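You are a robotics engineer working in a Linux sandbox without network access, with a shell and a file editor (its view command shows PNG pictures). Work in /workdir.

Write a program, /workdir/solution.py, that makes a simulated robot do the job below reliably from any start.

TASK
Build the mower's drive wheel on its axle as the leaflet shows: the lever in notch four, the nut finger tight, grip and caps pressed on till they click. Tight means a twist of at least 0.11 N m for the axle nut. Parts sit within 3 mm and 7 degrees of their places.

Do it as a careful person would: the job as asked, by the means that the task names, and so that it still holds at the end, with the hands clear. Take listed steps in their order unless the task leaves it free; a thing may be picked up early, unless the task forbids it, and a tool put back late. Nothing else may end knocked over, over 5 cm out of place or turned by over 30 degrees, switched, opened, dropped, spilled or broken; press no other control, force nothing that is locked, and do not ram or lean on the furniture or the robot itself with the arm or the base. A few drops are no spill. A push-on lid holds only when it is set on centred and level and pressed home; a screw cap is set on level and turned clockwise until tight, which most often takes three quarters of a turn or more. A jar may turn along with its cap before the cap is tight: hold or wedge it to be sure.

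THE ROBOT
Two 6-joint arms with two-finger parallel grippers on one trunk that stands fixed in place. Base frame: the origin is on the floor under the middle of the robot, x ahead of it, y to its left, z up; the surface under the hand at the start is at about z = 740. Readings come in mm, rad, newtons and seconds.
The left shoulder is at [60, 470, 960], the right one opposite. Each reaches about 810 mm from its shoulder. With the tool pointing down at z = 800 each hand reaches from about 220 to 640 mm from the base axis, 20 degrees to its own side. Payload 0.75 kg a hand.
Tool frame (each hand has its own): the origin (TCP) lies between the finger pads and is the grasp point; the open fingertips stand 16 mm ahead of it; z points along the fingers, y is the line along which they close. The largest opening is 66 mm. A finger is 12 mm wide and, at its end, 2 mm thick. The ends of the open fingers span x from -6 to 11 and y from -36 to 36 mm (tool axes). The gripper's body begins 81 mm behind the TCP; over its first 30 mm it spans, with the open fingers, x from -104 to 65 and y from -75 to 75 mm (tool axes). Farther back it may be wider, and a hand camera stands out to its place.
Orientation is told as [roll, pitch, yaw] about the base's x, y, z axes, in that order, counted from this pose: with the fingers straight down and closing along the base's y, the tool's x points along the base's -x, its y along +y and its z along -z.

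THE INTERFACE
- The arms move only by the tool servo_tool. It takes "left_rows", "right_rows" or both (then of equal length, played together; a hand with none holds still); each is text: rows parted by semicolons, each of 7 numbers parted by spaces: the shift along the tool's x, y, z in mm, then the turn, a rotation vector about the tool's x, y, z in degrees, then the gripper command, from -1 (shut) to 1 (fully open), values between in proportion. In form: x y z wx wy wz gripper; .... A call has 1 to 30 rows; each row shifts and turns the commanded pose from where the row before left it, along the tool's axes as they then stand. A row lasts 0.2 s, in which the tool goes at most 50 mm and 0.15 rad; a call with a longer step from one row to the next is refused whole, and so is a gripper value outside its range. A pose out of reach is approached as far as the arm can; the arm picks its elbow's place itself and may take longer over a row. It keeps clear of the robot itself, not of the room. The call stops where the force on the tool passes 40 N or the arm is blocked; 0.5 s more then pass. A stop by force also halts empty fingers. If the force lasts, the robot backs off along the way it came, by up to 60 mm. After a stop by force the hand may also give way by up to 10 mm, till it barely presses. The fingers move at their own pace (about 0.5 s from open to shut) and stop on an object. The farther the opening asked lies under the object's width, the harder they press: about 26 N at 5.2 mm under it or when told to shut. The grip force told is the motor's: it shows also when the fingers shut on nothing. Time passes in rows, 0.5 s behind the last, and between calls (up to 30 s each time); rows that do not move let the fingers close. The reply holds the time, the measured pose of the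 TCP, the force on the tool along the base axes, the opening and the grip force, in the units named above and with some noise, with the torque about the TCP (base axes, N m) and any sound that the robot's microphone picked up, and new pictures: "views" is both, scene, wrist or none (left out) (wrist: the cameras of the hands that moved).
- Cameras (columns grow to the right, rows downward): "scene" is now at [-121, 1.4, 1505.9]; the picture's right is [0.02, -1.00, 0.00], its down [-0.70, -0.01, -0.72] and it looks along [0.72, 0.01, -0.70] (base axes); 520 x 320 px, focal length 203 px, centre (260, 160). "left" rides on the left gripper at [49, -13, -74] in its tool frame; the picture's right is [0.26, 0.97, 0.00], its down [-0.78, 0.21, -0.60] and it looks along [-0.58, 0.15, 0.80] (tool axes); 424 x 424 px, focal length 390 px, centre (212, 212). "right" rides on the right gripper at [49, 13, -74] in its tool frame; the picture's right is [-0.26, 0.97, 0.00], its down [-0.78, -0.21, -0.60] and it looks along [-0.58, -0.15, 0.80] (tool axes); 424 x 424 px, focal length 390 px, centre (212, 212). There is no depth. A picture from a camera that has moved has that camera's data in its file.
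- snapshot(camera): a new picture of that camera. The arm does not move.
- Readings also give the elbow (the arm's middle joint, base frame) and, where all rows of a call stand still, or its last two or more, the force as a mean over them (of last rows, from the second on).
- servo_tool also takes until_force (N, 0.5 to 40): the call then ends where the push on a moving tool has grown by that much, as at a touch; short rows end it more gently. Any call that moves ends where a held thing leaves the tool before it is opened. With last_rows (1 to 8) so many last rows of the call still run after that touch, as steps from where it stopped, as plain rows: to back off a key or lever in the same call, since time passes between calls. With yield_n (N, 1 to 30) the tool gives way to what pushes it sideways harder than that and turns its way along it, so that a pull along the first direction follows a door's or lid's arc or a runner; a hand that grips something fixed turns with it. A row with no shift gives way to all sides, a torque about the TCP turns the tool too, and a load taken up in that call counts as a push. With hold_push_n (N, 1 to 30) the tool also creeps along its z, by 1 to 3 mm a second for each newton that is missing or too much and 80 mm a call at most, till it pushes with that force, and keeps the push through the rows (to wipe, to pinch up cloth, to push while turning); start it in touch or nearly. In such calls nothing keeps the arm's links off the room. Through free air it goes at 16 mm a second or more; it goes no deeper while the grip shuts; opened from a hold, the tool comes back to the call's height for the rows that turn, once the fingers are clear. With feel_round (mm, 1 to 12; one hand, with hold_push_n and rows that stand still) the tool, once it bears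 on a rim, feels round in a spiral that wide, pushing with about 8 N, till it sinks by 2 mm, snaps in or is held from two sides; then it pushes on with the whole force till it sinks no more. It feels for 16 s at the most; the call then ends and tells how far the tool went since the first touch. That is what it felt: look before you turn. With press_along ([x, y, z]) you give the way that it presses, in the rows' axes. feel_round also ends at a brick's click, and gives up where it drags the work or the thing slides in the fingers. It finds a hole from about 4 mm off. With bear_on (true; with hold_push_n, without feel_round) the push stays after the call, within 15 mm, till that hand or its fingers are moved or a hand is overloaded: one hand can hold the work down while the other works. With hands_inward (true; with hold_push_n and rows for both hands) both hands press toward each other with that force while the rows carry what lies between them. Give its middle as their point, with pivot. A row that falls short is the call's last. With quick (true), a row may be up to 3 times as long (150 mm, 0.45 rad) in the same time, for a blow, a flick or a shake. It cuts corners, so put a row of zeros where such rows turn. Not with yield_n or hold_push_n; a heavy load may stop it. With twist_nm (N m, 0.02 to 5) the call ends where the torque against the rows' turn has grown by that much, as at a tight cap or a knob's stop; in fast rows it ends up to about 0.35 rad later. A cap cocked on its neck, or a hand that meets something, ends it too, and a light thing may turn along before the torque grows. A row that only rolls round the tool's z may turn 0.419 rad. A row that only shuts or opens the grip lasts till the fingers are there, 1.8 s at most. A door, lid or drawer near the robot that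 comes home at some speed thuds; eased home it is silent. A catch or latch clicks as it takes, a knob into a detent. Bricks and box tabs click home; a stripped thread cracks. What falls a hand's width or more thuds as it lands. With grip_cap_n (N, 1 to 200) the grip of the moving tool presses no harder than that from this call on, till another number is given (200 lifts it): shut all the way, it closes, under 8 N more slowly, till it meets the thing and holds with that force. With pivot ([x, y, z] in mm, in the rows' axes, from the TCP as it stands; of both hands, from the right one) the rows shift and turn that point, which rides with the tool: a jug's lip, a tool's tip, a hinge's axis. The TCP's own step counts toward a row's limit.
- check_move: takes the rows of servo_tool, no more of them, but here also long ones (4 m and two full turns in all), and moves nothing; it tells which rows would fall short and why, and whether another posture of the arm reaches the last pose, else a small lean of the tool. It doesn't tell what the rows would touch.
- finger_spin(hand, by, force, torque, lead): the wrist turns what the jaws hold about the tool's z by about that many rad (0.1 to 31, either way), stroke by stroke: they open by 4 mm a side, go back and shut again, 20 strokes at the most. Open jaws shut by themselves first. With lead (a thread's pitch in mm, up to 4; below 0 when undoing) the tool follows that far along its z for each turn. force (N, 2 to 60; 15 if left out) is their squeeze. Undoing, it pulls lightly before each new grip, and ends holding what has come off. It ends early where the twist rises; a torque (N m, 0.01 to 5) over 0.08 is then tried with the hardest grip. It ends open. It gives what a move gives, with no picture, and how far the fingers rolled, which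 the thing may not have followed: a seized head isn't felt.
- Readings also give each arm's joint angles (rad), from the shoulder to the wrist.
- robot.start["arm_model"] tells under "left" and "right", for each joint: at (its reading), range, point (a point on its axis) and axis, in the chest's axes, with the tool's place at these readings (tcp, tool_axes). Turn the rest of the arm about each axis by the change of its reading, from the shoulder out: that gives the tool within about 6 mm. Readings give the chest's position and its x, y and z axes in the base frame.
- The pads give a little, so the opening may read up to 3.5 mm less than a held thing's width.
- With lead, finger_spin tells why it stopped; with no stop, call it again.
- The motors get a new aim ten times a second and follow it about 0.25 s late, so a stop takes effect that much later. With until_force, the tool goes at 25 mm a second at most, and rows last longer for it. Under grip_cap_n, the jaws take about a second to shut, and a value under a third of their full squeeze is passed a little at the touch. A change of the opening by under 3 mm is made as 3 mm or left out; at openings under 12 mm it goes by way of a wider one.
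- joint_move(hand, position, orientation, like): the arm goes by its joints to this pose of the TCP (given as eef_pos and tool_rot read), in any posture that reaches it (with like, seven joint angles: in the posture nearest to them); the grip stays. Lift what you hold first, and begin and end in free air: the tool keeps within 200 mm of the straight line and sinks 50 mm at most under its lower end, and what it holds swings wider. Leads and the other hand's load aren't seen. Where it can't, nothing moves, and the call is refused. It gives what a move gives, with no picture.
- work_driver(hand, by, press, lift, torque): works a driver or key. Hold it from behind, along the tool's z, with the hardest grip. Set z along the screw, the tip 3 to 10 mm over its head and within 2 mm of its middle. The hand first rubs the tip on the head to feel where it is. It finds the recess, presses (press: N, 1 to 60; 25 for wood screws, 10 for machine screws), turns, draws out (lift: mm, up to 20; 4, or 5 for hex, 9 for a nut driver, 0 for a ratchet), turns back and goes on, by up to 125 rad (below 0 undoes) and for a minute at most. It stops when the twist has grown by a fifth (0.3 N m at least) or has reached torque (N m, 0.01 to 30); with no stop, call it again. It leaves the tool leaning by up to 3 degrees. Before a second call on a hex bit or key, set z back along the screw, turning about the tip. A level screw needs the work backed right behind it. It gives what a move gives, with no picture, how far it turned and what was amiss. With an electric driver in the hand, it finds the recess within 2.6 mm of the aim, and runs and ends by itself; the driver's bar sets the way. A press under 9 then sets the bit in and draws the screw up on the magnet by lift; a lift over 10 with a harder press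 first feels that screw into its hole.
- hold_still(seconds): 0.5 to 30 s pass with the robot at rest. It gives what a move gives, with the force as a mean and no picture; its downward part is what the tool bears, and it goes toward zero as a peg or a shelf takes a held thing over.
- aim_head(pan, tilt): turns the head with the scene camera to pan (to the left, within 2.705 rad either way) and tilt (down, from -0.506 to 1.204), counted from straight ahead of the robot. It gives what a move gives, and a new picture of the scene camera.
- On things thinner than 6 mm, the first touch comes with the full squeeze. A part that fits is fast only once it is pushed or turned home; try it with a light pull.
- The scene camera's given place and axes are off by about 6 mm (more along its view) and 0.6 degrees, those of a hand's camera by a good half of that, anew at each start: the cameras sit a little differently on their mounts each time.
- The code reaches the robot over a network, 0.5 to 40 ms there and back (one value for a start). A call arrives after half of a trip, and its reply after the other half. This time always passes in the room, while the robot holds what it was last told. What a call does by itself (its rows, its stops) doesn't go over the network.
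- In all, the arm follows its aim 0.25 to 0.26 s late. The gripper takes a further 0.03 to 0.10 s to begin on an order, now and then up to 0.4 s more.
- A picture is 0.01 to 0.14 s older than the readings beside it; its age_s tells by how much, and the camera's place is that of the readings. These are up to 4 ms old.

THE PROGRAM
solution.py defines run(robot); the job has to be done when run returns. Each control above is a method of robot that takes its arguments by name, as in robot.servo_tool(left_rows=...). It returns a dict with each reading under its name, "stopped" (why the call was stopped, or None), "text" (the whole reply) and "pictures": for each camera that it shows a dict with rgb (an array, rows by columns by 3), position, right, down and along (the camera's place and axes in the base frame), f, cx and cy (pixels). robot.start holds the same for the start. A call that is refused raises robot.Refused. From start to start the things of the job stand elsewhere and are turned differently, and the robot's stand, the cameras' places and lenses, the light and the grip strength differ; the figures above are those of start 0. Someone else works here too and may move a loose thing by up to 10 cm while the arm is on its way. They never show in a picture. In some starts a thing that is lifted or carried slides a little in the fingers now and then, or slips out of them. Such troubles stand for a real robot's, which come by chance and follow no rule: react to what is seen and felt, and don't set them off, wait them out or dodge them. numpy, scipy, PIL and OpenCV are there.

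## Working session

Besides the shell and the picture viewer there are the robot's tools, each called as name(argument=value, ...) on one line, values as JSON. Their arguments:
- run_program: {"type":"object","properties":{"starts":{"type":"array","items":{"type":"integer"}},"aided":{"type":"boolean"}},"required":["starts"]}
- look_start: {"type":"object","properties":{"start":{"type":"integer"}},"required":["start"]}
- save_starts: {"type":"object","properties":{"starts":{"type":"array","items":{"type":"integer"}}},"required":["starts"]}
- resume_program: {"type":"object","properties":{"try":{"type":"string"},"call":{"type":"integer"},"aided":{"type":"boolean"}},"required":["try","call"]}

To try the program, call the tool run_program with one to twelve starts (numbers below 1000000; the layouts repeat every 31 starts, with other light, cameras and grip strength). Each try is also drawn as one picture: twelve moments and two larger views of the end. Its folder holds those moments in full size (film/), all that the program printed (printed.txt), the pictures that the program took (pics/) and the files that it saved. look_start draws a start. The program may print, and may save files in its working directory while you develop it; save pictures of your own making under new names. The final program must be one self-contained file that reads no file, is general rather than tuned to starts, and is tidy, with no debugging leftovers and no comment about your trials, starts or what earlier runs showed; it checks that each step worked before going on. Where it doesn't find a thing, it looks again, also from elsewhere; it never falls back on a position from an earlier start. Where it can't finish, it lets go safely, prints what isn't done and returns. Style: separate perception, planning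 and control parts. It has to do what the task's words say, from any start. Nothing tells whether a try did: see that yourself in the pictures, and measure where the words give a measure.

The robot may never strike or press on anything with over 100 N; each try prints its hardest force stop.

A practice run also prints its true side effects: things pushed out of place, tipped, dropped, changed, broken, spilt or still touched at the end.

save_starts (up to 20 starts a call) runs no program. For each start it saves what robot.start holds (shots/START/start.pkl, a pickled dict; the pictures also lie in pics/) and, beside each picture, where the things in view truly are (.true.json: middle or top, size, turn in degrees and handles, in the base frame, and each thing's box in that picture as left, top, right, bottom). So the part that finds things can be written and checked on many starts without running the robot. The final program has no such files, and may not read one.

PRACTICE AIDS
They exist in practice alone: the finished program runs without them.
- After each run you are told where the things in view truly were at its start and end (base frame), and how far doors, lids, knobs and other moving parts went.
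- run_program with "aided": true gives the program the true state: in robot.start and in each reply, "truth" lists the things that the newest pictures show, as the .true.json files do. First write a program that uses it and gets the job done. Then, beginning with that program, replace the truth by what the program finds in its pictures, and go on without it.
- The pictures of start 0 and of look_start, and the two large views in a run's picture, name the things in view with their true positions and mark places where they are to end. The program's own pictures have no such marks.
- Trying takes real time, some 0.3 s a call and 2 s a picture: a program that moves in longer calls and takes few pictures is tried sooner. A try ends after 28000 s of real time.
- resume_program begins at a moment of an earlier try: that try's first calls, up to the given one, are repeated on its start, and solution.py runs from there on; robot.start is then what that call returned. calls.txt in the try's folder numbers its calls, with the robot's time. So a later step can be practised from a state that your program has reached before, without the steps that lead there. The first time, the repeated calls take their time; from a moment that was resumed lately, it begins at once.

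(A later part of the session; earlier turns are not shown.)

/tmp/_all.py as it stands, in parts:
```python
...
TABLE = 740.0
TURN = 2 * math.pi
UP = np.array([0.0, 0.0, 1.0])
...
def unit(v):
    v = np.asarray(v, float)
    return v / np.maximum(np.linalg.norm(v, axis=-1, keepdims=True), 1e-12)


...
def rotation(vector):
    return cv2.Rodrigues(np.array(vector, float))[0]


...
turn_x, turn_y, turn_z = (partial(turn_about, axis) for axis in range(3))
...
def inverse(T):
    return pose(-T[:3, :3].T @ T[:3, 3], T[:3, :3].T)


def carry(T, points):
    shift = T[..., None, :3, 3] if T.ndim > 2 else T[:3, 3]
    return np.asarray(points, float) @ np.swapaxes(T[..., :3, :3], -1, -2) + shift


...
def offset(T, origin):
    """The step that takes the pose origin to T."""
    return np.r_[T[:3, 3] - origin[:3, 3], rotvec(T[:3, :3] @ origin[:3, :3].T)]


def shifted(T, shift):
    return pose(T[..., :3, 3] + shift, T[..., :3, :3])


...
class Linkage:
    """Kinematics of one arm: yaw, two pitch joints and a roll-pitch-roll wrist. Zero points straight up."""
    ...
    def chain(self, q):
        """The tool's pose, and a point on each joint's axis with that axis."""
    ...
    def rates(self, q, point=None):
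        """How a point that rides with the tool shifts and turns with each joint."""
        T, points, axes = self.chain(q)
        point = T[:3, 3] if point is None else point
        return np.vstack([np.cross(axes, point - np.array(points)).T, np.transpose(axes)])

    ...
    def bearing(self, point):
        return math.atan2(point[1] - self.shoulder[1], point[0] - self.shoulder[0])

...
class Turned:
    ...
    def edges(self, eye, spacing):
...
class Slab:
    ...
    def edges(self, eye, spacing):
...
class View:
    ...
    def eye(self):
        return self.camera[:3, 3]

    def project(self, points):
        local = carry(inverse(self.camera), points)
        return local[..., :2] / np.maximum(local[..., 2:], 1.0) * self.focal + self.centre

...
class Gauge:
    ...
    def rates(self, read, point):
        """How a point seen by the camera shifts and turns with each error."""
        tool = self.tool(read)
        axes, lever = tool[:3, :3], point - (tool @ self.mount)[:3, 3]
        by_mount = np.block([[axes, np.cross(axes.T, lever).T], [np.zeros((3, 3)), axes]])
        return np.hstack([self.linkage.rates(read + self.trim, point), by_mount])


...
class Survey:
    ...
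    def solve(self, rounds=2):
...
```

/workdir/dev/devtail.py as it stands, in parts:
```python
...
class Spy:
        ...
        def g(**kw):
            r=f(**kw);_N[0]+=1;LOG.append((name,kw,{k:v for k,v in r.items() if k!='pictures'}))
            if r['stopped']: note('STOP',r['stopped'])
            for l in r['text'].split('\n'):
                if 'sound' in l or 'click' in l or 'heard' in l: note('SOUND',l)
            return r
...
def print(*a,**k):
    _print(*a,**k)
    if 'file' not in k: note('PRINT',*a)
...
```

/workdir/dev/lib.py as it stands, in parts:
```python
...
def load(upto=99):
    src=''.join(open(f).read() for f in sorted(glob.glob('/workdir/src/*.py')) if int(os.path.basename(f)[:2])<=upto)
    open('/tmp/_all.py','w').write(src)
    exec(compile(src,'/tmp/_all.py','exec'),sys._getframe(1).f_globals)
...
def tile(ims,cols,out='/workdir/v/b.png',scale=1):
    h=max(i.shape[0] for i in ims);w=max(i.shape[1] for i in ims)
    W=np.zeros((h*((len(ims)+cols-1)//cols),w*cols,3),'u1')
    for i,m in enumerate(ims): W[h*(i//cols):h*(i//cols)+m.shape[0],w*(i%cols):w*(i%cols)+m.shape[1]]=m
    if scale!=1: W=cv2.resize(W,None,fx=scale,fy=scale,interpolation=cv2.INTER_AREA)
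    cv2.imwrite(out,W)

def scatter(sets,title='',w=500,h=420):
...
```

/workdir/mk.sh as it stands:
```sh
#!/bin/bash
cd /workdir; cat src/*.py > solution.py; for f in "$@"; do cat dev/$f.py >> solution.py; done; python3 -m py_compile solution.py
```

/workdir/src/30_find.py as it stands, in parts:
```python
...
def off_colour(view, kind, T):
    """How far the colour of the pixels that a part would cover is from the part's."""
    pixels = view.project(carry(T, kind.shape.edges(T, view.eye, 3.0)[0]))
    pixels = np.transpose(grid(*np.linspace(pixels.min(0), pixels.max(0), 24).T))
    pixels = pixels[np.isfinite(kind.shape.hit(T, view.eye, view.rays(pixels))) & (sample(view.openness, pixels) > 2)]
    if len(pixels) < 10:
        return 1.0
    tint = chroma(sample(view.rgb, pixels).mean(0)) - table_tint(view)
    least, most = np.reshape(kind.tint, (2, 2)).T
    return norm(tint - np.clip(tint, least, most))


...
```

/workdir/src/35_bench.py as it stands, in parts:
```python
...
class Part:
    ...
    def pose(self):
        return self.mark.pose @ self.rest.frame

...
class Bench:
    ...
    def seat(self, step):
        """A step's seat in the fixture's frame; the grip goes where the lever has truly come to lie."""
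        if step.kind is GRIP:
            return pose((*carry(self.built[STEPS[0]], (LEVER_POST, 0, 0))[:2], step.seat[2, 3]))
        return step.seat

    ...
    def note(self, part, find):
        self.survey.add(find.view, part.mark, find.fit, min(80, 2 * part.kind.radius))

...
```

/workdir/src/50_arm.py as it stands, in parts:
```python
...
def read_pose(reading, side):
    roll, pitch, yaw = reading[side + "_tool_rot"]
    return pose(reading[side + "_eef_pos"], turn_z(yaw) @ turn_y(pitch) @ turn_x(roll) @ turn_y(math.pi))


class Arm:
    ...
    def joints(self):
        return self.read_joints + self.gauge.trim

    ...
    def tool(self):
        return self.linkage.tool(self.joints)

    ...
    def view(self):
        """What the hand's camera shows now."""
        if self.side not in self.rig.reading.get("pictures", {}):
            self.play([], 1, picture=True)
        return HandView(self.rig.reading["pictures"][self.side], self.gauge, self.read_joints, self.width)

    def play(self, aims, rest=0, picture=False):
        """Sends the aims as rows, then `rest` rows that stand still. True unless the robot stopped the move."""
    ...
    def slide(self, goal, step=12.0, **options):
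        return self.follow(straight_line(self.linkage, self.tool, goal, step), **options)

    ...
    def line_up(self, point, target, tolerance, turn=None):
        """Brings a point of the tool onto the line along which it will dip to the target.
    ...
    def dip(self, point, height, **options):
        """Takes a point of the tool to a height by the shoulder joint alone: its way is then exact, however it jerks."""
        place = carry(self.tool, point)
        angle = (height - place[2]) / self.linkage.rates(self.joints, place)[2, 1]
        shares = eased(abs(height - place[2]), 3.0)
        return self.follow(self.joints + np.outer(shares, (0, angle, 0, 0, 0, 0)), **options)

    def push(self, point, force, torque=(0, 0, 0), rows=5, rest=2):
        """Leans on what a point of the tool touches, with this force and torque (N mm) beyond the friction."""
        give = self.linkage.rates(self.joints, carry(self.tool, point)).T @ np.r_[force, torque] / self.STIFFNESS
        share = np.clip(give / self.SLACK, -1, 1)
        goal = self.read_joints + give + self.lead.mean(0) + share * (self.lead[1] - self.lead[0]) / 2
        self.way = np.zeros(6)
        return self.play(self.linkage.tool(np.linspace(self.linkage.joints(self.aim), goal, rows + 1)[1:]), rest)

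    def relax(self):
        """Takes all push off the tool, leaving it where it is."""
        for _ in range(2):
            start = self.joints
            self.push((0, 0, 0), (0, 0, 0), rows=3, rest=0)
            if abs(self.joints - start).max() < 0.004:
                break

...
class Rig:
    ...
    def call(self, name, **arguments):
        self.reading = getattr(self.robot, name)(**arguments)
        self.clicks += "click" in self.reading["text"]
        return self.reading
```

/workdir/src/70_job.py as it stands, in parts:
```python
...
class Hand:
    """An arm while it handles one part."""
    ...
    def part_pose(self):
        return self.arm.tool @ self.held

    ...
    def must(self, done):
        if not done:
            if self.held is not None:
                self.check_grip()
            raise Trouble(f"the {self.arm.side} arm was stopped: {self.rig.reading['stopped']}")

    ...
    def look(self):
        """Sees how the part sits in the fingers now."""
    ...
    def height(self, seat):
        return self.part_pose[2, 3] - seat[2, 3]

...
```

View /workdir/v/b.png

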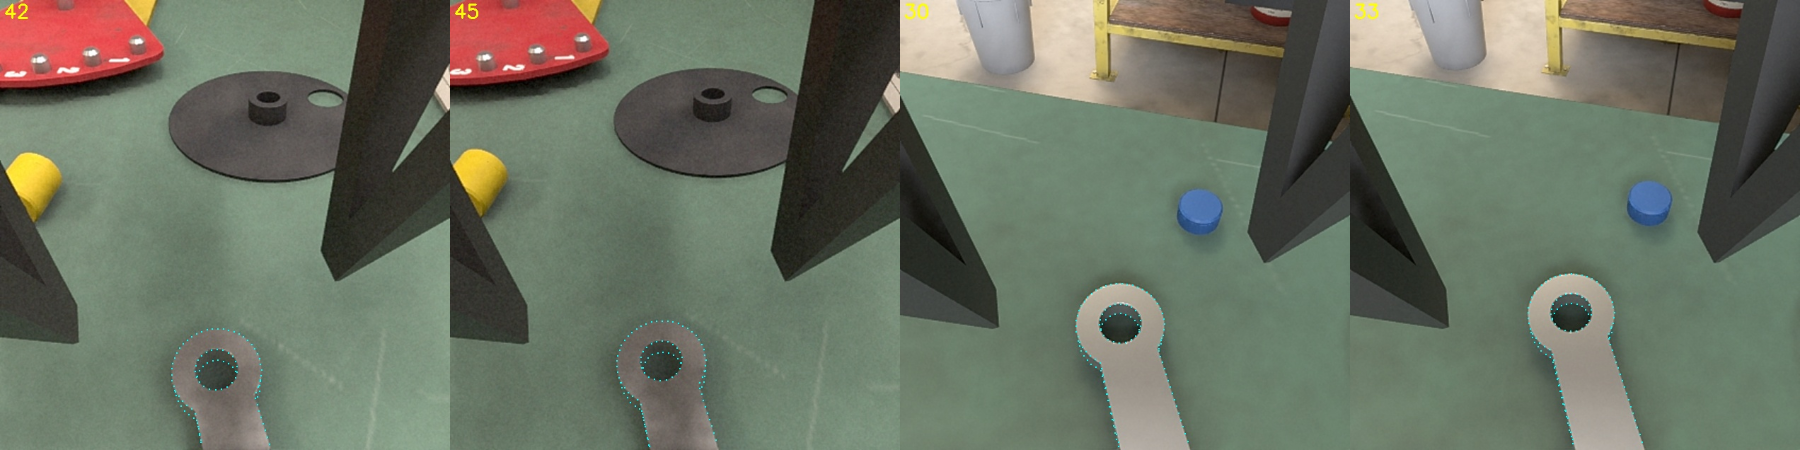

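```bash
cd /workdir; python3 - <<'EOF'
p='/workdir/src/30_find.py';s=open(p).read()
a="    pixels = view.project(carry(T, kind.shape.edges(T, view.eye, 3.0)[0]))\n"
assert a in s
s=s.replace(a,"    pixels = np.clip(view.project(carry(T, kind.shape.edges(T, view.eye, 3.0)[0])), 0, view.size)\n")
open(p,'w').write(s)
EOF
cat > dev/opt.py <<'EOF'
LAST=3
RESUME=('014_start3',162)
_pl=Hand.pass_ledge
_rng=np.random.default_rng(1)
def pass_ledge(self, seat, ledge):
    arm,bore=self.arm,self.held[:3,3];rig=self.rig
    def st(tag):
        note(tag, offset(self.part_pose, shifted(seat, ledge * UP))[:3], np.array(rig.reading['right_contact_force']),'err',(arm.linkage.joints(arm.aim)-arm.read_joints)*1000,'q',(arm.joints-q0)*1000)
    q0=arm.joints
    if round(ledge+seat[2,3]-TABLE)!=80: return _pl(self,seat,ledge)
    lead=arm.lead.copy();note('lead',lead*1000)
    def land():
        arm.lead=lead.copy()
        self.must(arm.slide(shifted(seat, (ledge + 4) * UP) @ inverse(self.held), 4, free=False))
        a=_rng.uniform(0,TURN);poke=1.4*np.array([np.cos(a),np.sin(a)])
        target = seat[:3, 3] + (*poke, ledge)
        arm.line_up(bore, target, 0.8);st('lined');arm.lead=lead.copy()
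        arm.dip(bore, target[2] - 4.5, free=False);st('dipped')
        return self.height(seat)>ledge-1.2
    for t in range(10):
        if not land(): continue
        for k in range(3):
            d=unit((seat[:3,3]-self.part_pose[:3,3])*(1,1,0))
            arm.push(bore,d*(1.5,2.5,2.5)[k]-3.5*UP,rows=10,rest=1);st('  slid %d'%k)
            if self.height(seat)<ledge-1.2: break
        arm.relax();st('  relaxed')
    _pl(self,seat,ledge)
    arm.slide(shifted(seat, (ledge - 15) * UP) @ inverse(self.held), 4, free=False)
    arm.relax();a0=arm.aim;q0=arm.joints;b=arm.linkage.bearing(a0[:3,3])
    for d in (turn_z(b)[:,1],turn_z(b)[:,0]):
        for m in (0,8,16,0,-8,-16,0):
            arm.play([shifted(a0,d*m)],4);st('stiff %d'%m);note('   ',np.array(rig.reading['right_mean force'])@turn_z(b))
    for t in range(6):
        if not land(): continue
        r=rig.call('servo_tool',right_rows=';'.join(['0 0 0 0 0 0 -1']*3),hold_push_n=4,feel_round=3,press_along=list(map(float,-UP@arm.tool[:3,:3])))
        note([l for l in r['text'].split('\n') if not l.startswith(('left','right_','chest'))]);st('felt')
        r=rig.call('servo_tool',right_rows=';'.join(['0 0 1 0 0 0 -1']*6),until_force=0.5)
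        arm.aim=read_pose(r,'right');arm.way*=0;st('sync');arm.relax();self.look()
    _pl(self,seat,ledge)
Hand.pass_ledge=pass_ledge
EOF
./mk.sh devtail opt
```

```text
(no output)
```

resume_program(try="014_start3", call=162, aided=true)

```text
start 3: the program ran to its end; ended at 788 s after 261 calls; force stops 0; side effects: wh shield is still touched; picture: runs/015_start3/film.png
truly, at the start (base frame, mm): bronze bushing middle [458.0, -300.0, 748.0], turned -77.0 degrees; height lever middle [402.0, -586.0, 753.0], turned 28.0 degrees; dust shield middle [572.0, -351.0, 747.0], turned -67.0 degrees; pinion gear middle [358.0, -471.0, 747.0], turned -13.0 degrees; ball bearing middle [407.0, 55.0, 744.0], turned 113.0 degrees; drive wheel middle [574.0, 174.0, 763.0], turned -175.0 degrees; steel washer middle [300.0, 205.0, 755.0], turned -90.0 degrees; lever grip middle [459.0, -446.0, 751.0], turned 49.0 degrees; axle nut middle [391.0, 99.0, 745.0], turned 167.0 degrees; hub cap middle [594.0, -205.0, 758.0], turned 138.0 degrees; leaflet middle [806.0, -153.0, 873.0], turned -90.0 degrees
truly, at the end (base frame, mm): bronze bushing middle [450.0, -123.0, 770.0], turned 93.0 degrees; height lever middle [432.0, -227.0, 771.0], turned -106.0 degrees; dust shield middle [452.0, -165.0, 830.0], turned -62.0 degrees; pinion gear middle [358.0, -471.0, 747.0], turned -13.0 degrees; ball bearing middle [329.0, -269.0, 744.0], turned -112.0 degrees; ball bearing middle [407.0, 55.0, 744.0], turned 113.0 degrees; drive wheel middle [574.0, 174.0, 763.0], turned -175.0 degrees; steel washer middle [300.0, 205.0, 755.0], turned -90.0 degrees; axle nut middle [391.0, 99.0, 745.0], turned 167.0 degrees; hub cap middle [594.0, -205.0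, 758.0], turned 138.0 degrees; leaflet middle [806.0, -153.0, 873.0], turned -90.0 degrees
Traceback (most recent call last):
  File "solution.py", line 2038, in run
    try: _run(Spy(robot))
         ~~~~^^^^^^^^^^^^
  File "solution.py", line 2006, in run
    build(scout, step)
    ~~~~~^^^^^^^^^^^^^
  File "solution.py", line 1988, in build
    return hand.fit_on(step)
           ~~~~~~~~~~~^^^^^^
  File "solution.py", line 1946, in fit_on
    seat = self.thread(step)
  File "solution.py", line 1930, in thread
    self.pass_ledge(seat, ledge - step.seat[2, 3])
    ~~~~~~~~~~~~~~~^^^^^^^^^^^^^^^^^^^^^^^^^^^^^^^
  File "solution.py", line 2122, in pass_ledge
    _pl(self,seat,ledge)
    ~~~^^^^^^^^^^^^^^^^^
  File "solution.py", line 1919, in pass_ledge
    raise Askew(f"the {self.kind.name} does not go onto its shaft")
<run_path>.Askew: the dust shield does not go onto its shaft
```

```bash
cd /workdir; ./nt 015_start3 | cut -c1-330 | head -150
```

```text
 162 resume left [-0.1 -0.3 -0.2]
 162 resume right [ 0.   0.1 -0.2]
 162 CHECKPOINT dust shield
 162 dust shield right cost 0.2 lean 7.0 via None
 163   confirm 0.74 0.74 [-0.1  0.4  0.2]
 170     pick [-0.2  1.  -1.6] 0.9
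 171     pick [ 0.3  0.1 -1.9] -1.7
 172     pick [ 0.4  0.2 -1.6] -1.5
 173   shut dust shield 21.1 off [ 0.6  0.4 -1.1 -0.5  0.2  0.1]
 175   held 0.58 462 21.1 [ 0.4  0.2 -0.2 -0.1 -0.3  0.1]
 176   held 0.6 462 21.1 [-0.4 -0.1  0.2  0.2  0.2 -0.1]
 176   fixture 0.79 28 [-0.1 -0.3 -0.1 -0.  -0.   0. ]
 186   poke 69 [-0.2  0.6] [-0.8  0.4 -3.8 -0.4  0.5  0. ] 0.8
 186 lead [[ -2.4 -40.4   2.4   4.6  -5.7  -6.2]
 [  1.1   1.1   6.7  11.5   0.7  -3.1]]
 189 lined [-1.3  0.4  2.3] [-0.3  0.2  0.8] err [-0.6 -8.  15.4  6.2 -5.4 -1.2] q [ -3.9  10.6  13.   11.  -23.1  -8.5]
 190 dipped [-0.7  0.1 -0.8] [2.  0.3 5.1] err [ 0.   8.7 15.7  7.5 -0.7 -2.2] q [ -4.5  16.6  12.7   9.6 -27.8  -7.6]
 191   slid 0 [ 0.3  0.2 -4. ] [-4.1  3.8  2.6] err [-18.2 -15.4  13.7 -12.1 -13.2  -7.4] q [ -1.4  25.7   6.8  -0.1 -29.4  -4.8]
 192   relaxed [ 0.2  0.4 -3.5] [-5.6 -3.6 -2.6] err [ -2.4 -20.    7.   10.9  -5.3  -7.2] q [  0.3  26.    4.3  -3.  -26.6  -2.3]
 194 lined [1.9 0.7 5. ] [ 1.3  1.5 -1.8] err [ -2.  -42.5  14.7   2.8  -6.9  -1.1] q [ -2.5   4.   13.7   0.1 -33.1  -4.4]
 195 dipped [ 1.8 -0.2 -0.1] [-6.6 -4.4  8.5] err [-2.1 10.7 13.8  6.  -2.6  0.1] q [ -2.4  13.4  14.6  -3.1 -37.4  -5.6]
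 196   slid 0 [-0.3  1.6 -0.2] [ 1.1 -3.1  3. ] err [10.6 -2.9  9.6 19.7  4.6 -4.6] q [  0.2  12.6  17.1   3.4 -37.4  -5.7]
 197   slid 1 [ 0.8 -1.3 -0.3] [-6.1  7.6  5. ] err [-29.3  -6.7  17.2 -31.7  -6.4  -6.7] q [  0.8  15.4  11.7 -12.3 -28.1  -4.4]
 198   slid 2 [-1.3  2.   0.1] [  2.9 -11.    3.8] err [28.7 -4.3  8.1 42.1 -6.9 -3.8] q [  2.   14.4  13.1   3.2 -30.3  -4.5]
 199   relaxed [-0.   2.2  0.8] [-4.3 -2.9 -1.9] err [  1.2 -20.1   8.1   6.7  -2.2  -4.8] q [  0.2  14.8   9.5   4.6 -30.6  -4.3]
 200 lined [1.2 1.8 2.1] [ 2.7  2.2 -3.4] err [ -3.2 -50.7  19.    2.8  -7.9  -3.8] q [ -1.4  12.2   9.4   3.7 -32.1  -5.4]
 201 dipped [-0.2 -0.2 -6.1] [-0.7 -0.1  1.1] err [-2.1  1.4 13.   3.9 -1.2 -2. ] q [ -2.4  24.9  15.4   2.5 -38.8  -7.2]
 203 lined [2.1 0.5 5.9] [ 3.1  3.3 -2.2] err [ -2.6 -41.7  15.8   3.9  -8.8  -2.9] q [ -1.9   3.1  11.9  -2.5 -30.   -6. ]
 204 dipped [ 1.9 -0.2 -0.2] [-5.2 -3.4  7.9] err [-3.   9.9 15.9  6.9 -4.1 -4.7] q [ -1.6  15.1  11.8  -5.6 -34.7  -4.2]
 205   slid 0 [ 0.3  0.8 -1.2] [-1.  -5.7  2.5] err [10.9 -8.6 16.9 24.7 -2.5 -3.6] q [  0.9  20.    6.9  -3.3 -27.8  -5.2]
 207   relaxed [ 1.   1.6 -0.3] [-3.7 -3.  -0.3] err [ -0.6 -20.2   6.3   8.   -3.7  -4.7] q [ -0.3  20.1   3.5   0.8 -27.3  -6. ]
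 209 lined [0.9 1.9 4.7] [ 1.7  1.4 -2.2] err [  0.1 -42.7  13.1   7.2   3.3  -0.8] q [ -4.3   4.2  15.3  11.8 -34.2  -6.9]
 210 dipped [-0.3  0.2 -4. ] [-1.4 -1.9  0.4] err [ 0.5 -1.9 20.3  9.7 -2.8 -2.5] q [ -4.7  25.3   8.1   9.3 -28.1  -5.2]
 213 lined [0.9 1.6 6.7] [ 6.5  2.9 -1.2] err [  0.7 -38.1  12.2   4.7  -1.3  -2. ] q [ -2.1  -0.5  16.2   5.5 -32.4  -4.9]
 214 dipped [-0.4  0.  -5.4] [-3.  -1.5  0.4] err [ 0.9 -2.2 15.6  6.8  0.9 -3.9] q [ -2.3  25.1  12.8   3.4 -34.6  -3. ]
 218 lined [1.9 0.3 8. ] [-1.  -0.4 -1.9] err [  0.2 -33.3   9.   10.8  -8.2  -4.9] q [ -1.6  -5.2  19.4  -3.6 -34.5  -4.4]
 219 dipped [ 0.6  0.4 -1.2] [-6.1 -4.7  3.5] err [  0.3   3.1  17.3   6.8 -10.5  -5.5] q [ -1.7  17.8  11.1   0.5 -32.3  -3.8]
 221 lined [0.6 2.2 5.6] [ 4.   3.1 -2.6] err [ -0.  -44.3  19.4  10.3  -0.5  -3.1] q [ -1.3   5.8   9.1   6.5 -26.1  -6.2]
 222 dipped [-1.7  0.5  0.2] [-4.6 -3.5  8.4] err [ 1.  12.4 15.3  8.  -2.2 -4.2] q [ -2.4  14.6  13.1   8.8 -24.5  -5.1]
 223   slid 0 [ 1.7 -0.9 -0.1] [-11.3  -0.5  -0.2] err [-13.7 -10.   14.9 -16.2 -12.6  -2. ] q [ -5.1  18.4   6.3   0.9 -26.   -7.8]
 224   slid 1 [-0.8  1.8 -0.1] [ 7.7 -6.   6.2] err [24.4 -4.4 12.9 40.1  2.1 -1.1] q [ -2.3  19.2   5.5  11.2 -23.1 -11. ]
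 225   slid 2 [ 1.2 -1.6 -0.3] [-8.2  7.5  4.3] err [-30.3  -6.1  13.8 -33.4  -6.9  -3.8] q [ -2.6  20.9   2.5  -6.4 -18.8 -12.6]
 226   relaxed [ 1.3 -1.   0.4] [-3.4 -1.3 -1.2] err [ -1.9 -20.    7.8   9.1  -4.9  -7.4] q [ -1.3  21.2  -0.7  -7.5 -16.4  -9.9]
 230 lined [ 1.1  1.8 11.2] [ 4.2  4.2 -2. ] err [ -1.  -41.3  14.1   2.    3.8  -4.3] q [-2.3  2.8 -4.8  5.5 -5.3 -3.1]
 231 dipped [-1.3 -1.6  0.2] [-1.2 -1.8  6.1] err [-0.9  9.5 15.5  8.  -2.3 -5. ] q [-2.4 25.6 -6.2 -0.6  0.8 -2.4]
 232   slid 0 [-0.2  1.5 -0.4] [-3.6 -3.8  0. ] err [  2.7 -10.8  13.2  11.5 -11.1  -6.1] q [ -0.1  29.6 -12.4   2.8  -5.4  -0.5]
 233   slid 1 [ 1.8 -1.   0.1] [-10.    5.9   1.1] err [-28.4  -4.   15.6 -27.9   0.7  -5.3] q [  1.   30.1 -15.8 -14.8  -1.6  -0.7]
 234   slid 2 [-1.5  1.7  0.1] [ 3.  -9.8  1.1] err [24.6 -5.3 13.1 42.4 -3.1 -5.5] q [  4.5  31.6 -17.2  -3.7   4.2   0.6]
 236   relaxed [0.8 1.6 2.7] [-2.9 -2.8 -0.1] err [  1.9 -18.    7.5   6.8  -6.2  -2.5] q [  0.6  31.1 -26.3  -1.5   9.5  -2.6]
 238 lined [1.7 1.  4.1] [ 0.9  0.5 -2.9] err [ -2.3 -43.7  13.8   3.   -8.5  -1.1] q [ -1.8   5.2  14.6   0.3 -35.3  -4. ]
 239 dipped [ 2.1  0.6 -0.2] [-2.5 -1.4  8.8] err [-1.6 11.5 11.   4.   0.1 -3.7] q [ -2.4  11.9  17.4  -0.7 -43.9  -1.4]
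 240   slid 0 [ 0.3  1.6 -0.5] [-0.3 -1.9  4.2] err [ 4.9 -5.9 15.7 13.  -0.3 -6.7] q [  0.   14.5  14.4   2.  -36.9   0.5]
 241   slid 1 [ 1.1 -0.3 -0.7] [-2.9  7.9  7.1] err [-22.5  -3.5  14.3 -25.7   5.8  -1.5] q [  0.6  15.2  13.3  -8.9 -34.1  -3.4]
 242   slid 2 [-0.7  0.2 -1.6] [ 8.6 -5.   2.8] err [23.7 -4.3 10.9 41.   5.2 -3.8] q [  1.4  16.4  15.2  -3.8 -32.   -4.1]
 243   relaxed [-0.4  0.3 -1.7] [ 0.   0.4 -0.6] err [ -0.1 -20.8   6.3   7.3  -2.6  -4. ] q [  0.8  17.5  13.5  -3.1 -31.9  -4.7]
 248   poke 54 [-0.1  0.4] [ 1.9  0.  -0.4 -0.2  0.2  0.2] 8.0
 249   poke 54 [-0.1  0.4] [ 1.9  0.  -0.4 -0.2  0.2  0.2] 13.1
 253   poke 54 [-0.2 -0.4] [-0.1 -0.2 -4.9 -0.5  0.7  0. ] 1.8
 256 stiff 0 [  0.2   0.4 -16.1] [-8.9 -5.6 -1.3] err [ -1.8 -19.7   7.2   7.4  -7.   -3.5] q [ 0.8  0.9 -2.  -1.6  2.2  1.3]
 256     [-10.1   1.   -1.6]
 257 stiff 8 [  0.1   0.2 -16.2] [-2.  -6.8  0. ] err [  9.7 -19.9   7.5  19.   -7.8  -2. ] q [  4.5  -0.   -0.4 -11.2   0.5  14.2]
 257     [-5.6 -3.4  0.3]
 258 stiff 16 [  0.1   0.1 -16.3] [ -2.1 -10.2   0. ] err [ 22.5 -21.1   9.7  27.2 -11.3   1.5] q [  7.1   0.6  -1.4 -17.5   1.7  25.2]
 258     [-7.7 -6.9  0.5]
 259 stiff 0 [  0.2   0.3 -16.2] [-3.8 -2.   0.1] err [ -4.3 -19.4   6.3  13.6  -5.7  -7.5] q [ 3.3  0.5 -1.1 -7.8  0.9  5.3]
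 259     [-4.5  0.1 -0.5]
 260 stiff -8 [  0.2   0.3 -16.2] [-3.9  1.2 -0.1] err [-16.1 -18.1   3.6   3.4  -3.4  -9.5] q [-0.2  0.7 -1.3  0.4  1.5 -7.1]
 260     [-2.4  3.7 -0.5]
 261 stiff -16 [  0.3   0.4 -16. ] [-11.    0.2  -1.3] err [-28.8 -16.2   0.3  -4.6  -0.3 -11. ] q [ -2.7   0.7  -1.6   6.4   1.7 -19.9]
 261     [-8.3  7.1 -1.4]
 262 stiff 0 [  0.1   0.3 -16.1] [-1.9 -1.6  0.9] err [ -2.5 -19.5   6.5   9.3  -6.5  -6.5] q [ 1.5  0.6 -1.3 -3.5  1.7  4.3]
 262     [-2.3  0.   0.3]
 263 stiff 0 [  0.1   0.3 -16.3] [-1.2 -2.   0.4] err [ -1.9 -18.8   4.8   7.7  -4.5  -5.4] q [ 0.8 -0.1  0.4 -1.9 -0.3  3.2]
 263     [-1.4 -0.   0.6]
 264 stiff 8 [  0.3   0.5 -15.7] [-20.  -15.6   0.7] err [ -1.7  -6.5 -18.    8.6 -14.2  -2.2] q [  1.4  16.8 -31.7  -3.5  34.9   3.7]
 264     [-24.4  -0.1   0.3]
 265 stiff 16 [  4.3   0.9 -16.3] [-26.2 -22.3   4.2] err [  0.4  -5.9 -22.7  14.7 -28.7   0.7] q [ -0.1  46.7 -84.8 -10.2  76.6   4.7]
 265     [-33.6  -1.8   3.3]
 266 stiff 0 [  3.7   0.2 -22.7] [10.1  5.6 -3.9] err [  0.5 -36.1  15.   12.1   5.6  -5.5] q [ -1.5  17.3  -9.8  -6.3 -10.4   3.3]
 266     [ 9.5 -1.7 -1.8]
 267 stiff -8 [  3.6  -0.5 -21.7] [20.6 13.7 -7. ] err [  1.4 -39.3  26.2  10.6  24.3  -8. ] q [ -3.1  -7.4  31.3  -4.1 -53.2   2.2]
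 267     [23.5 -1.5 -6.5]
 268 stiff -16 [  2.3  -0.5 -20.7] [ 29.5  21.7 -10.8] err [  0.2 -42.5  36.2   7.8  41.3 -12.8] q [ -2.6 -31.   71.3  -0.5 -93.2   3.4]
 268     [ 36.3  -1.1 -11. ]
 269 stiff 0 [ 3.2  0.6 -8.3] [-5.9 -5.1  1.1] err [ 1.1  0.4 -1.1  7.8  3.  -5.8] q [ -2.1 -19.3   6.2  -2.   -7.7   3.6]
 269     [-7.1 -0.6  0.4]
 272 lined [1.4 0.2 5.5] [ 1.8  1.3 -1.9] err [ -3.3 -40.    7.4   2.8   9.9  -1.9] q [ -1.1 -34.7 -13.   -1.9  38.2   3.3]
 273 dipped [ 1.6 -1.1  0.6] [-3.  -1.3  6.3] err [-1.6  9.  11.7  4.3  8.  -2.7] q [ -2.9 -22.6 -17.3  -3.4  40.1   4.1]
 274 STOP stopped in row 3 (right hand): it sank and bears again, or is held from two sides; the commanded pose is now the measured one
 274 ['clock: 533.0', "right joints allow a turn about the tool's z of: [2.443, -3.665]", 'the right tool went since the first touch: [1.4, 1.3, -21.3]', 'head pan, tilt: [-0.002, 0.852]', 'stopped in
 274 felt [  2.8   0.3 -20.7] [-2.5 -1.5 -2.5] err [ -4.9 -38.6  24.8   9.7  29.6 -10.5] q [  0.5  24.9 -30.4  -8.8  18.5  12. ]
 275 STOP stopped in row 4 (right hand): the force on the tool changed by as much as was asked; the commanded pose now lies on the row's line, as far along as the tool got
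 275 sync [  2.7   0.3 -20.7] [-2.3 -1.7 -2.6] err [0. 0. 0. 0. 0. 0.] q [  0.   26.1 -32.5  -7.7  21.1  11.4]
 278   held 0.42 446 19.9 [ 3.2 -0.1  0.8  0.6  2.   2.2]
 282 lined [-1.8  1.3 10.9] [ 7.7  3.2 -2. ] err [  0.2 -20.5  -5.3  10.   14.8  -4.9] q [  1.8 -73.2  34.4  -2.6 -12.1 -31.9]
 283 dipped [-2.3  0.3  7.6] [5.5 1.9 2.4] err [ 3.8 26.1 -5.8  4.2 14.5 -0.4] q [ -1.7 -66.6  34.9   3.2 -11.8 -36.4]
 284 STOP stopped in row 3 (right hand): it sank and bears again, or is held from two sides; the commanded pose is now the measured one
 284 ['clock: 558.6', "right joints allow a turn about the tool's z of: [2.443, -3.491]", 'the right tool went since the first touch: [2.5, 0.1, -23.5]', 'head pan, tilt: [-0.002, 0.852]', 'stopped in
 284 felt [ -0.1   0.1 -23.2] [-1.7 -1.  -1. ] err [ 10.8 -38.2   1.9  -6.7  53.2  20.2] q [ -8.7  -2.3  27.3  14.  -50.5 -57. ]
 285 STOP stopped in row 3 (right hand): the force on the tool changed by as much as was asked; the commanded pose now lies on the row's line, as far along as the tool got
 285 sync [ -0.    0.2 -23.2] [-1.2  0.5 -1.3] err [0. 0. 0. 0. 0. 0.] q [ -8.6  -2.9  28.4  14.2 -52.1 -59. ]
 287   held 0.43 449 19.9 [ 0.1 -0.  -0.1 -0.5  0.2  1.7]
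 295 lined [-1.1  1.7 11.5] [ 2.4 -2.7 -4.4] err [  8.5 -22.7  -4.5  18.1   1.7   0.2] q [ -2.6 -69.3  25.9   7.8  -6.1 -70.9]
 296 dipped [-1.8  1.3  4.7] [ 1.  -3.2  1.2] err [ 9.3 19.3 -3.1 15.7  4.4 -2.3] q [ -3.4 -54.9  24.5  10.2  -8.7 -68.4]
 297 STOP stopped in row 3 (right hand): it sank and bears again, or is held from two sides; the commanded pose is now the measured one
 297 ['clock: 587.4', "right joints allow a turn about the tool's z of: [2.443, -3.491]", 'the right tool went since the first touch: [1.5, -1.3, -24.8]', 'head pan, tilt: [-0.002, 0.852]', 'stopped i
 297 felt [  0.    0.2 -24.7] [-2.8 -0.9 -0.1] err [ 16.  -29.3 -18.5   7.2  64.1  12.2] q [-10.2  -6.3  40.   18.8 -68.5 -83. ]
 298 STOP stopped in row 3 (right hand): the force on the tool changed by as much as was asked; the commanded pose now lies on the row's line, as far along as the tool got
 298 sync [  0.    0.2 -24.7] [-1.7 -1.1 -0.4] err [0. 0. 0. 0. 0. 0.] q [-10.2  -6.3  40.   18.8 -68.5 -83. ]
 300   held 0.42 442 19.9 [-0.   0.2 -0.2 -0.9 -0.2  0.4]
 301 lined [-0.7  0.2  8. ] [ 0.4 -0.4 -2.7] err [  4.7 -26.   -9.8  -6.6   7.5   5.2] q [  6.4 -56.8  15.4 -21.6   3.9 -60.9]
 302 dipped [-2.  -0.5  3.1] [-4.1 -3.5  0. ] err [ 1.2 14.9 -6.6  0.5  3.5 -1.3] q [  9.8 -45.4  12.2 -28.6   7.9 -54.4]
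 303 STOP stopped in row 3 (right hand): it sank and bears again, or is held from two sides; the commanded pose is now the measured one
 303 ['clock: 599.6', "right joints allow a turn about the tool's z of: [2.443, -3.491]", 'the right tool went since the first touch: [1.3, 0.6, -22.7]', 'head pan, tilt: [-0.002, 0.852]', 'stopped in
 303 felt [ -0.5   0.  -22.8] [-1.6 -1.  -1.2] err [  1.8 -28.7 -18.1   0.4  57.7   5.6] q [  9.3  -1.8  23.7 -28.6 -46.3 -61.3]
 304 STOP stopped in row 3 (right hand): the force on the tool changed by as much as was asked; the commanded pose now lies on the row's line, as far along as the tool got
 304 sync [ -0.5   0.1 -22.7] [-2.  -0.8  0.8] err [0. 0. 0. 0. 0. 0.] q [  8.9  -0.6  21.2 -27.4 -43.4 -59.9]
 306   held 0.42 445 20.3 [-0.   0.  -0.1 -0.2  0.   1.3]
 309 lined [-1.1  2.1 10.5] [ 2.8  0.8 -3. ] err [  3.  -27.4   1.2  12.6   3.   -1.6] q [  9.3 -53.4   1.1 -19.6  18.6 -82.3]
 310 dipped [-2.1  0.4  2.2] [ 2.9 -0.2  1.2] err [ 6.2 13.2  3.3  8.7  2.4  0.5] q [  6.1 -35.6  -1.  -15.7  19.3 -84.4]
 311 STOP stopped in row 3 (right hand): it sank and bears again, or is held from two sides; the commanded pose is now the measured one
 311 ['clock: 621.0', "right joints allow a turn about the tool's z of: [2.443, -3.491]", 'the right tool went since the first touch: [1.8, -0.7, -23.5]', 'head pan, tilt: [-0.002, 0.852]', 'stopped i
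 311 felt [ -0.4   0.4 -23.5] [-1.4 -0.7  0. ] err [ 12.1 -26.3 -14.8  -1.8  62.7  27.5] q [   0.2    3.9   17.1   -5.2  -41.  -111.4]
 312 STOP stopped in row 4 (right hand): the force on the tool changed by as much as was asked; the commanded pose now lies on the row's line, as far along as the tool got
 312 sync [ -0.3   0.5 -23.4] [-1.8 -0.5 -0.4] err [0. 0. 0. 0. 0. 0.] q [   0.3    4.2   16.1   -5.2  -40.4 -111.3]
 314   held 0.42 443 19.9 [ 0.1 -0.1 -0.1 -0.1 -0.   2.2]
 318 lined [-1.8  1.4 11.4] [ 2.  -0.5 -1.3] err [  2.4 -23.3  -3.2  16.    3.1  -3.1] q [  10.4  -55.8    2.7  -22.    21.4 -110.3]
 319 dipped [-2.2  0.1  4.5] [ 0.6 -2.5  1.4] err [ 7.3 20.1 -5.3  8.1  8.  -0.3] q [   5.4  -43.3    4.8  -14.1   16.4 -113. ]
 320 STOP stopped in row 3 (right hand): it sank and bears again, or is held from two sides; the commanded pose is now the measured one
 320 ['clock: 650.1', "right joints allow a turn about the tool's z of: [2.443, -3.491]", 'the right tool went since the first touch: [2.6, 0.1, -11.3]', 'head pan, tilt: [-0.002, 0.852]', 'stopped in
 320 felt [  0.2   0.3 -11.2] [-3.8 -1.6 -1.3] err [ 12.1 -25.1  21.2   2.8   7.4  11.9] q [   0.7    1.9  -21.8   -8.8   17.1 -125.2]
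 321 STOP stopped in row 3 (right hand): the force on the tool changed by as much as was asked; the commanded pose now lies on the row's line, as far along as the tool got
 321 sync [  0.2   0.3 -11.1] [-3.7 -2.4 -0.8] err [0. 0. 0. 0. 0. 0.] q [   0.7    1.8  -21.8   -8.8   17.3 -125.2]
 324   held 0.41 439 19.9 [ 0.7 -0.1 -0.3  0.6  3.4  0.9]
 333   poke 54 [-0.9  0.1] [ 1.3  1.6  4.3  0.5 -1.1  0.3] 2.7
 334   poke 54 [-0.9  0.1] [ 1.5  1.5  2.7  0.3 -1.1  0.3] 2.6
 337   poke 54 [-0.4  0.1] [ 1.8 -0.6  3.6 -0.1 -1.   0.3] 1.1
 338   poke 54 [-0.4  0.1] [ 1.5 -1.   1.5 -0.1 -0.8  0.4] 0.7
 342   poke 54 [ 0.6 -0.4] [ 1.7 -0.2  0.2  0.4 -0.8  0.2] 1.9
 343   poke 54 [ 0.6 -0.4] [ 2.1 -0.5  0.6  0.3 -0.8  0.2] 0.7
 347   poke 54 [0.  0.6] [ 1.4  1.9  1.7  0.8 -0.3  0.1] 3.0
 348   poke 54 [0.  0.6] [ 1.3  1.9  1.4  0.9 -0.3  0.1] 2.5
 351   poke 54 [-0.5  0.2] [ 1.4  1.7  2.5  0.8 -0.3  0.2] 1.0
 352   poke 54 [-0.5  0.2] [ 1.   0.9  1.4  0.7 -0.4  0.1] 1.7
 362   poke 54 [-0.4  0.2] [ 0.7  0.8  4.9  0.5 -0.5 -0.1] 1.7
 363   poke 54 [-0.4  0.2] [ 0.4 -0.2  2.5  0.2 -0.2 -0.1] 1.0
 373   poke 54 [0.5 0.9] [ 2.2  2.4  3.   1.2 -0.7 -0.2] 6.7
 374   poke 54 [0.5 0.9] [ 1.8  2.   0.1  1.2 -0.6 -0.1] 5.9
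 382   poke 54 [-0.3  1.5] [0.4 2.1 2.8 1.6 0.5 0.1] 0.7
 383   poke 54 [-0.3  1.5] [0.  2.2 0.1 1.6 0.7 0.2] 0.7
```

```bash
cd /workdir
cat > dev/lead.py <<'EOF'
import sys;sys.path.insert(0,'/workdir/dev')
from lib import *
load()
def data(run,side):
    L=pickle.load(open('/workdir/runs/%s/log.pkl'%run,'rb'));st=L[0][2]
    lk=Linkage(st['arm_model'][side],np.array(st['chest position']));aim=read_pose(st,side);D=[];qa=lk.joints(aim);qp=qa.copy()
    for n,kw,r in L[1:]:
        if side+'_rows' not in kw: continue
        A=[qa]
        for row in kw[side+'_rows'].split(';'):
            v=np.array(row.split(),float);aim=aim@pose(v[:3],rotation(np.radians(v[3:6])));A.append(lk.joints(aim))
        q=lk.joints(read_pose(r,side));A=np.array(A);qa=A[-1]
        if r['stopped']: aim=read_pose(r,side);qa=qp=q;continue
        d=np.diff(A,axis=0);last=np.zeros(6);rest=0
        for j in range(6):
            k=np.flatnonzero(abs(d[:,j])>1e-4)
            if len(k):
                s=np.sign(d[k[-1],j]);i=k[-1]
                while i>=0 and d[i,j]*s>=-1e-4: last[j]+=d[i,j];i-=1
        T,pts,axes=lk.chain(q);com=[(pts[1]+pts[2])/2,(pts[2]+pts[4])/2,pts[4]+T[:3,2]*90];g=np.zeros(6)
        for j in range(6):
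            for c,m,f in zip(com,(.8,.9,.9),(1,2,5)):
                if j<=f: g[j]+=np.cross(c-pts[j],[0,0,-m*9.81e-3])@axes[j]
        if r[side+'_contact_force'][2]<3.5 and np.hypot(*r[side+'_contact_force'][:2])<7: D.append(np.array([(qa-q)*1000,last*1000,g,(q-qp)*1000,q,np.full(6,r[side+'_grasp_force'])]))
        qp=q
    return np.array(D)
if __name__=='__main__':
    D=np.vstack([data(r,'right') for r in sys.argv[1:]]);print(D.shape);ims=[]
    for j in range(6):
        x=D[:,2,j] if j not in(0,5) else D[:,4,j];big=abs(D[:,1,j])>80;mv=abs(D[:,3,j])>6
        ims.append(scatter([np.c_[x,D[:,0,j]][m] for m in (big&(D[:,1,j]>0),big&(D[:,1,j]<0),~big&mv&(D[:,1,j]>0),~big&mv&(D[:,1,j]<0))],'j%d'%j))
    tile(ims,3)
EOF
python3 dev/lead.py 014_start3 012_start3 011_start3 013_start3
```

```text
(440, 6, 6)
```

View /workdir/v/b.png

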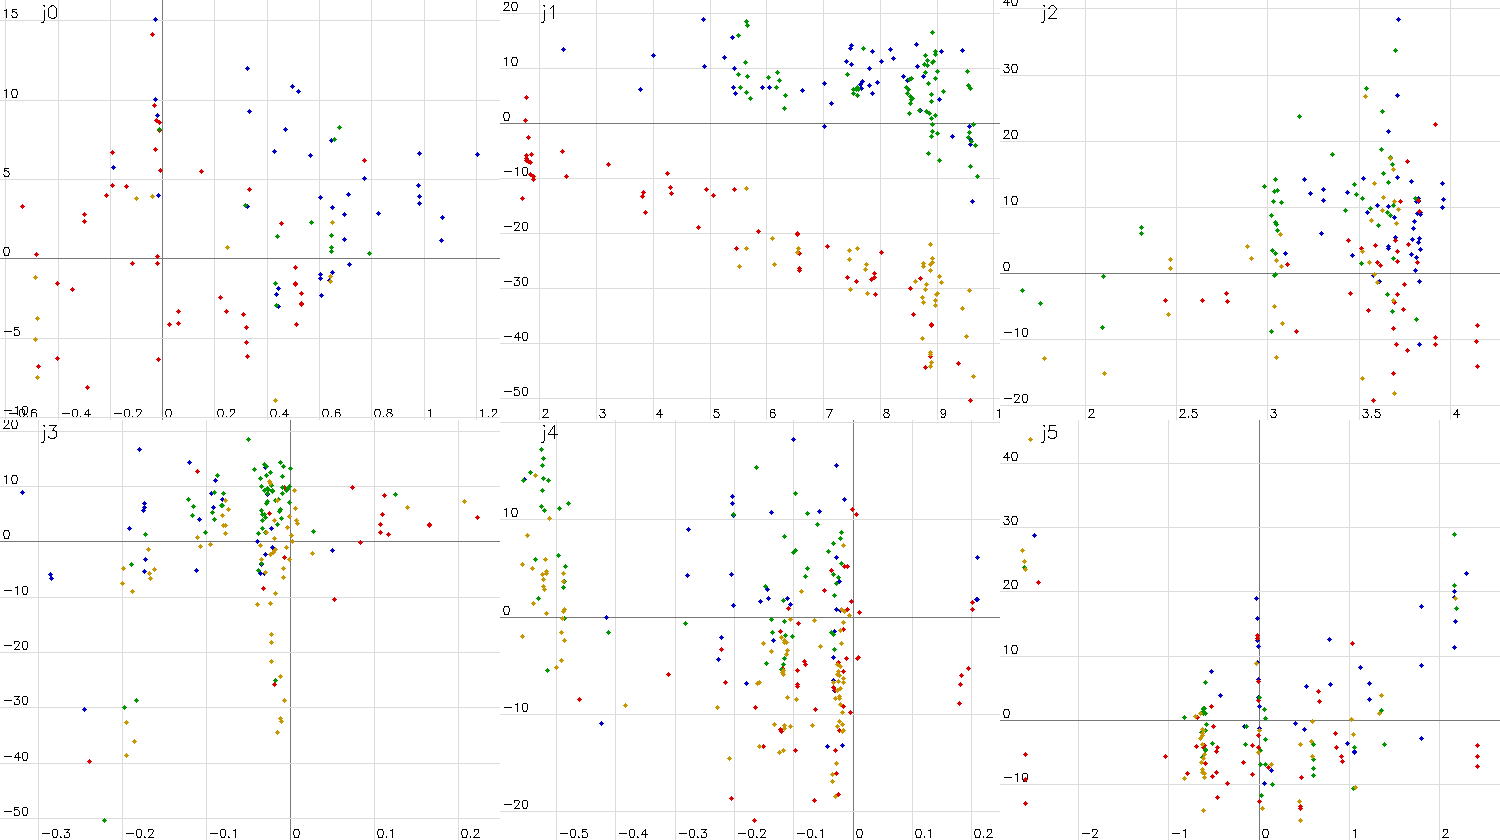

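```bash
cd /workdir; cat > dev/lead2.py <<'EOF'
import sys;sys.path.insert(0,'/workdir/dev')
from lead import *
for run in sys.argv[1:]:
    D=data(run,'right')[:200 if '012' not in run else 50];st=pickle.load(open('/workdir/runs/%s/log.pkl'%run,'rb'))[0][2];lk=Linkage(st['arm_model']['right'],np.array(st['chest position']));p0=np.array(st['right_eef_pos'])
    X=[];Y=[];J=[];seq=[]
    for n,d in enumerate(D):
        Ji=np.linalg.inv(lk.rates(d[4,:],p0))
        for j in range(6):
            if abs(d[3,j])>8:
                x=np.zeros(24);x[:6]=-Ji[j]*[1000,1000,1000,1,1,1];x[6+j]=np.sign(d[1,j]);x[12+j]=d[2,j];x[18+j]=np.sign(d[1,j])*abs(d[2,j]);X.append(x);Y.append(d[0,j]);J.append(j);seq.append(n)
    X,Y,J=map(np.array,(X,Y,J));w=np.ones(len(Y))
    for _ in range(5):
        c=np.linalg.solve((X.T*w)@X+.05*np.eye(24),(X.T*w)@Y);r=Y-X@c;w=1/(1+(r/4)**2)
    print(run,len(D),'\n',c.reshape(4,6));print(' rms',[round(float(np.sqrt(np.mean(r[J==j]**2))),1) for j in range(6)],'raw',[round(float(Y[J==j].std()),1) for j in range(6)])
    if run==sys.argv[1]: tile([scatter([np.c_[seq,r][J==j]],'j%d'%j) for j in range(6)],3)
EOF
python3 dev/lead2.py 014_start3 012_start3 011_start0 014_start0 010_start2
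```

```text
014_start3 200 
 [[  1.39   0.24   6.73   8.26 -20.66  -2.79]
 [  1.73   7.33  -8.08   2.92   3.68   2.12]
 [  0.    -3.01  -2.6   -9.   -12.59   0.  ]
 [  0.     1.52   3.99  -3.9    4.84   0.  ]]
 rms [3.7, 4.4, 7.2, 3.2, 5.2, 4.9] raw [4.2, 18.2, 12.8, 11.2, 8.0, 7.4]
012_start3 50 
 [[  0.25   1.03   6.86   6.14 -18.15   2.56]
 [  1.55  10.07  -2.07   2.55   6.45   3.11]
 [  0.    -2.67  -0.87  -3.9   -4.68  -0.  ]
 [  0.     1.07   2.52  -2.31   8.45   0.  ]]
 rms [2.9, 3.1, 7.0, 3.0, 6.0, 5.2] raw [3.8, 16.1, 9.6, 11.1, 8.4, 10.6]
011_start0 38 
 [[ -0.27  -0.69  11.15  17.91 -14.53  -1.91]
 [  2.43  12.33   7.06   1.39   2.97   2.83]
 [  0.    -3.43  -1.44  -7.93   5.7   -0.  ]
 [  0.     1.26  -0.03   3.84  -5.66  -0.  ]]
 rms [1.3, 2.6, 2.8, 1.9, 2.9, 3.8] raw [5.4, 16.6, 6.8, 8.3, 3.8, 9.0]
014_start0 39 
 [[-0.14 -0.8   7.17 14.6  -9.95 -3.01]
 [ 1.87  9.85  3.34  2.18  5.1   4.97]
 [ 0.   -2.69 -1.05 -6.28 -4.31  0.  ]
 [ 0.    1.42  1.16  4.44 -0.41  0.  ]]
 rms [1.6, 2.2, 3.6, 2.9, 3.0, 3.1] raw [3.3, 18.0, 9.1, 6.2, 6.6, 6.4]Traceback (most recent call last):
  File "/workdir/dev/lead2.py", line 4, in <module>
    D=data(run,'right')[:200 if '012' not in run else 50];st=pickle.load(open('/workdir/runs/%s/log.pkl'%run,'rb'))[0][2];lk=Linkage(st['arm_model']['right'],np.array(st['chest position']));p0=np.array(st['right_eef_pos'])
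      ~~~~^^^^^^^^^^^^^
  File "/workdir/dev/lead.py", line 7, in data
    for n,kw,r in L[1:]:
        ^^^^^^
ValueError: too many values to unpack (expected 3)
```

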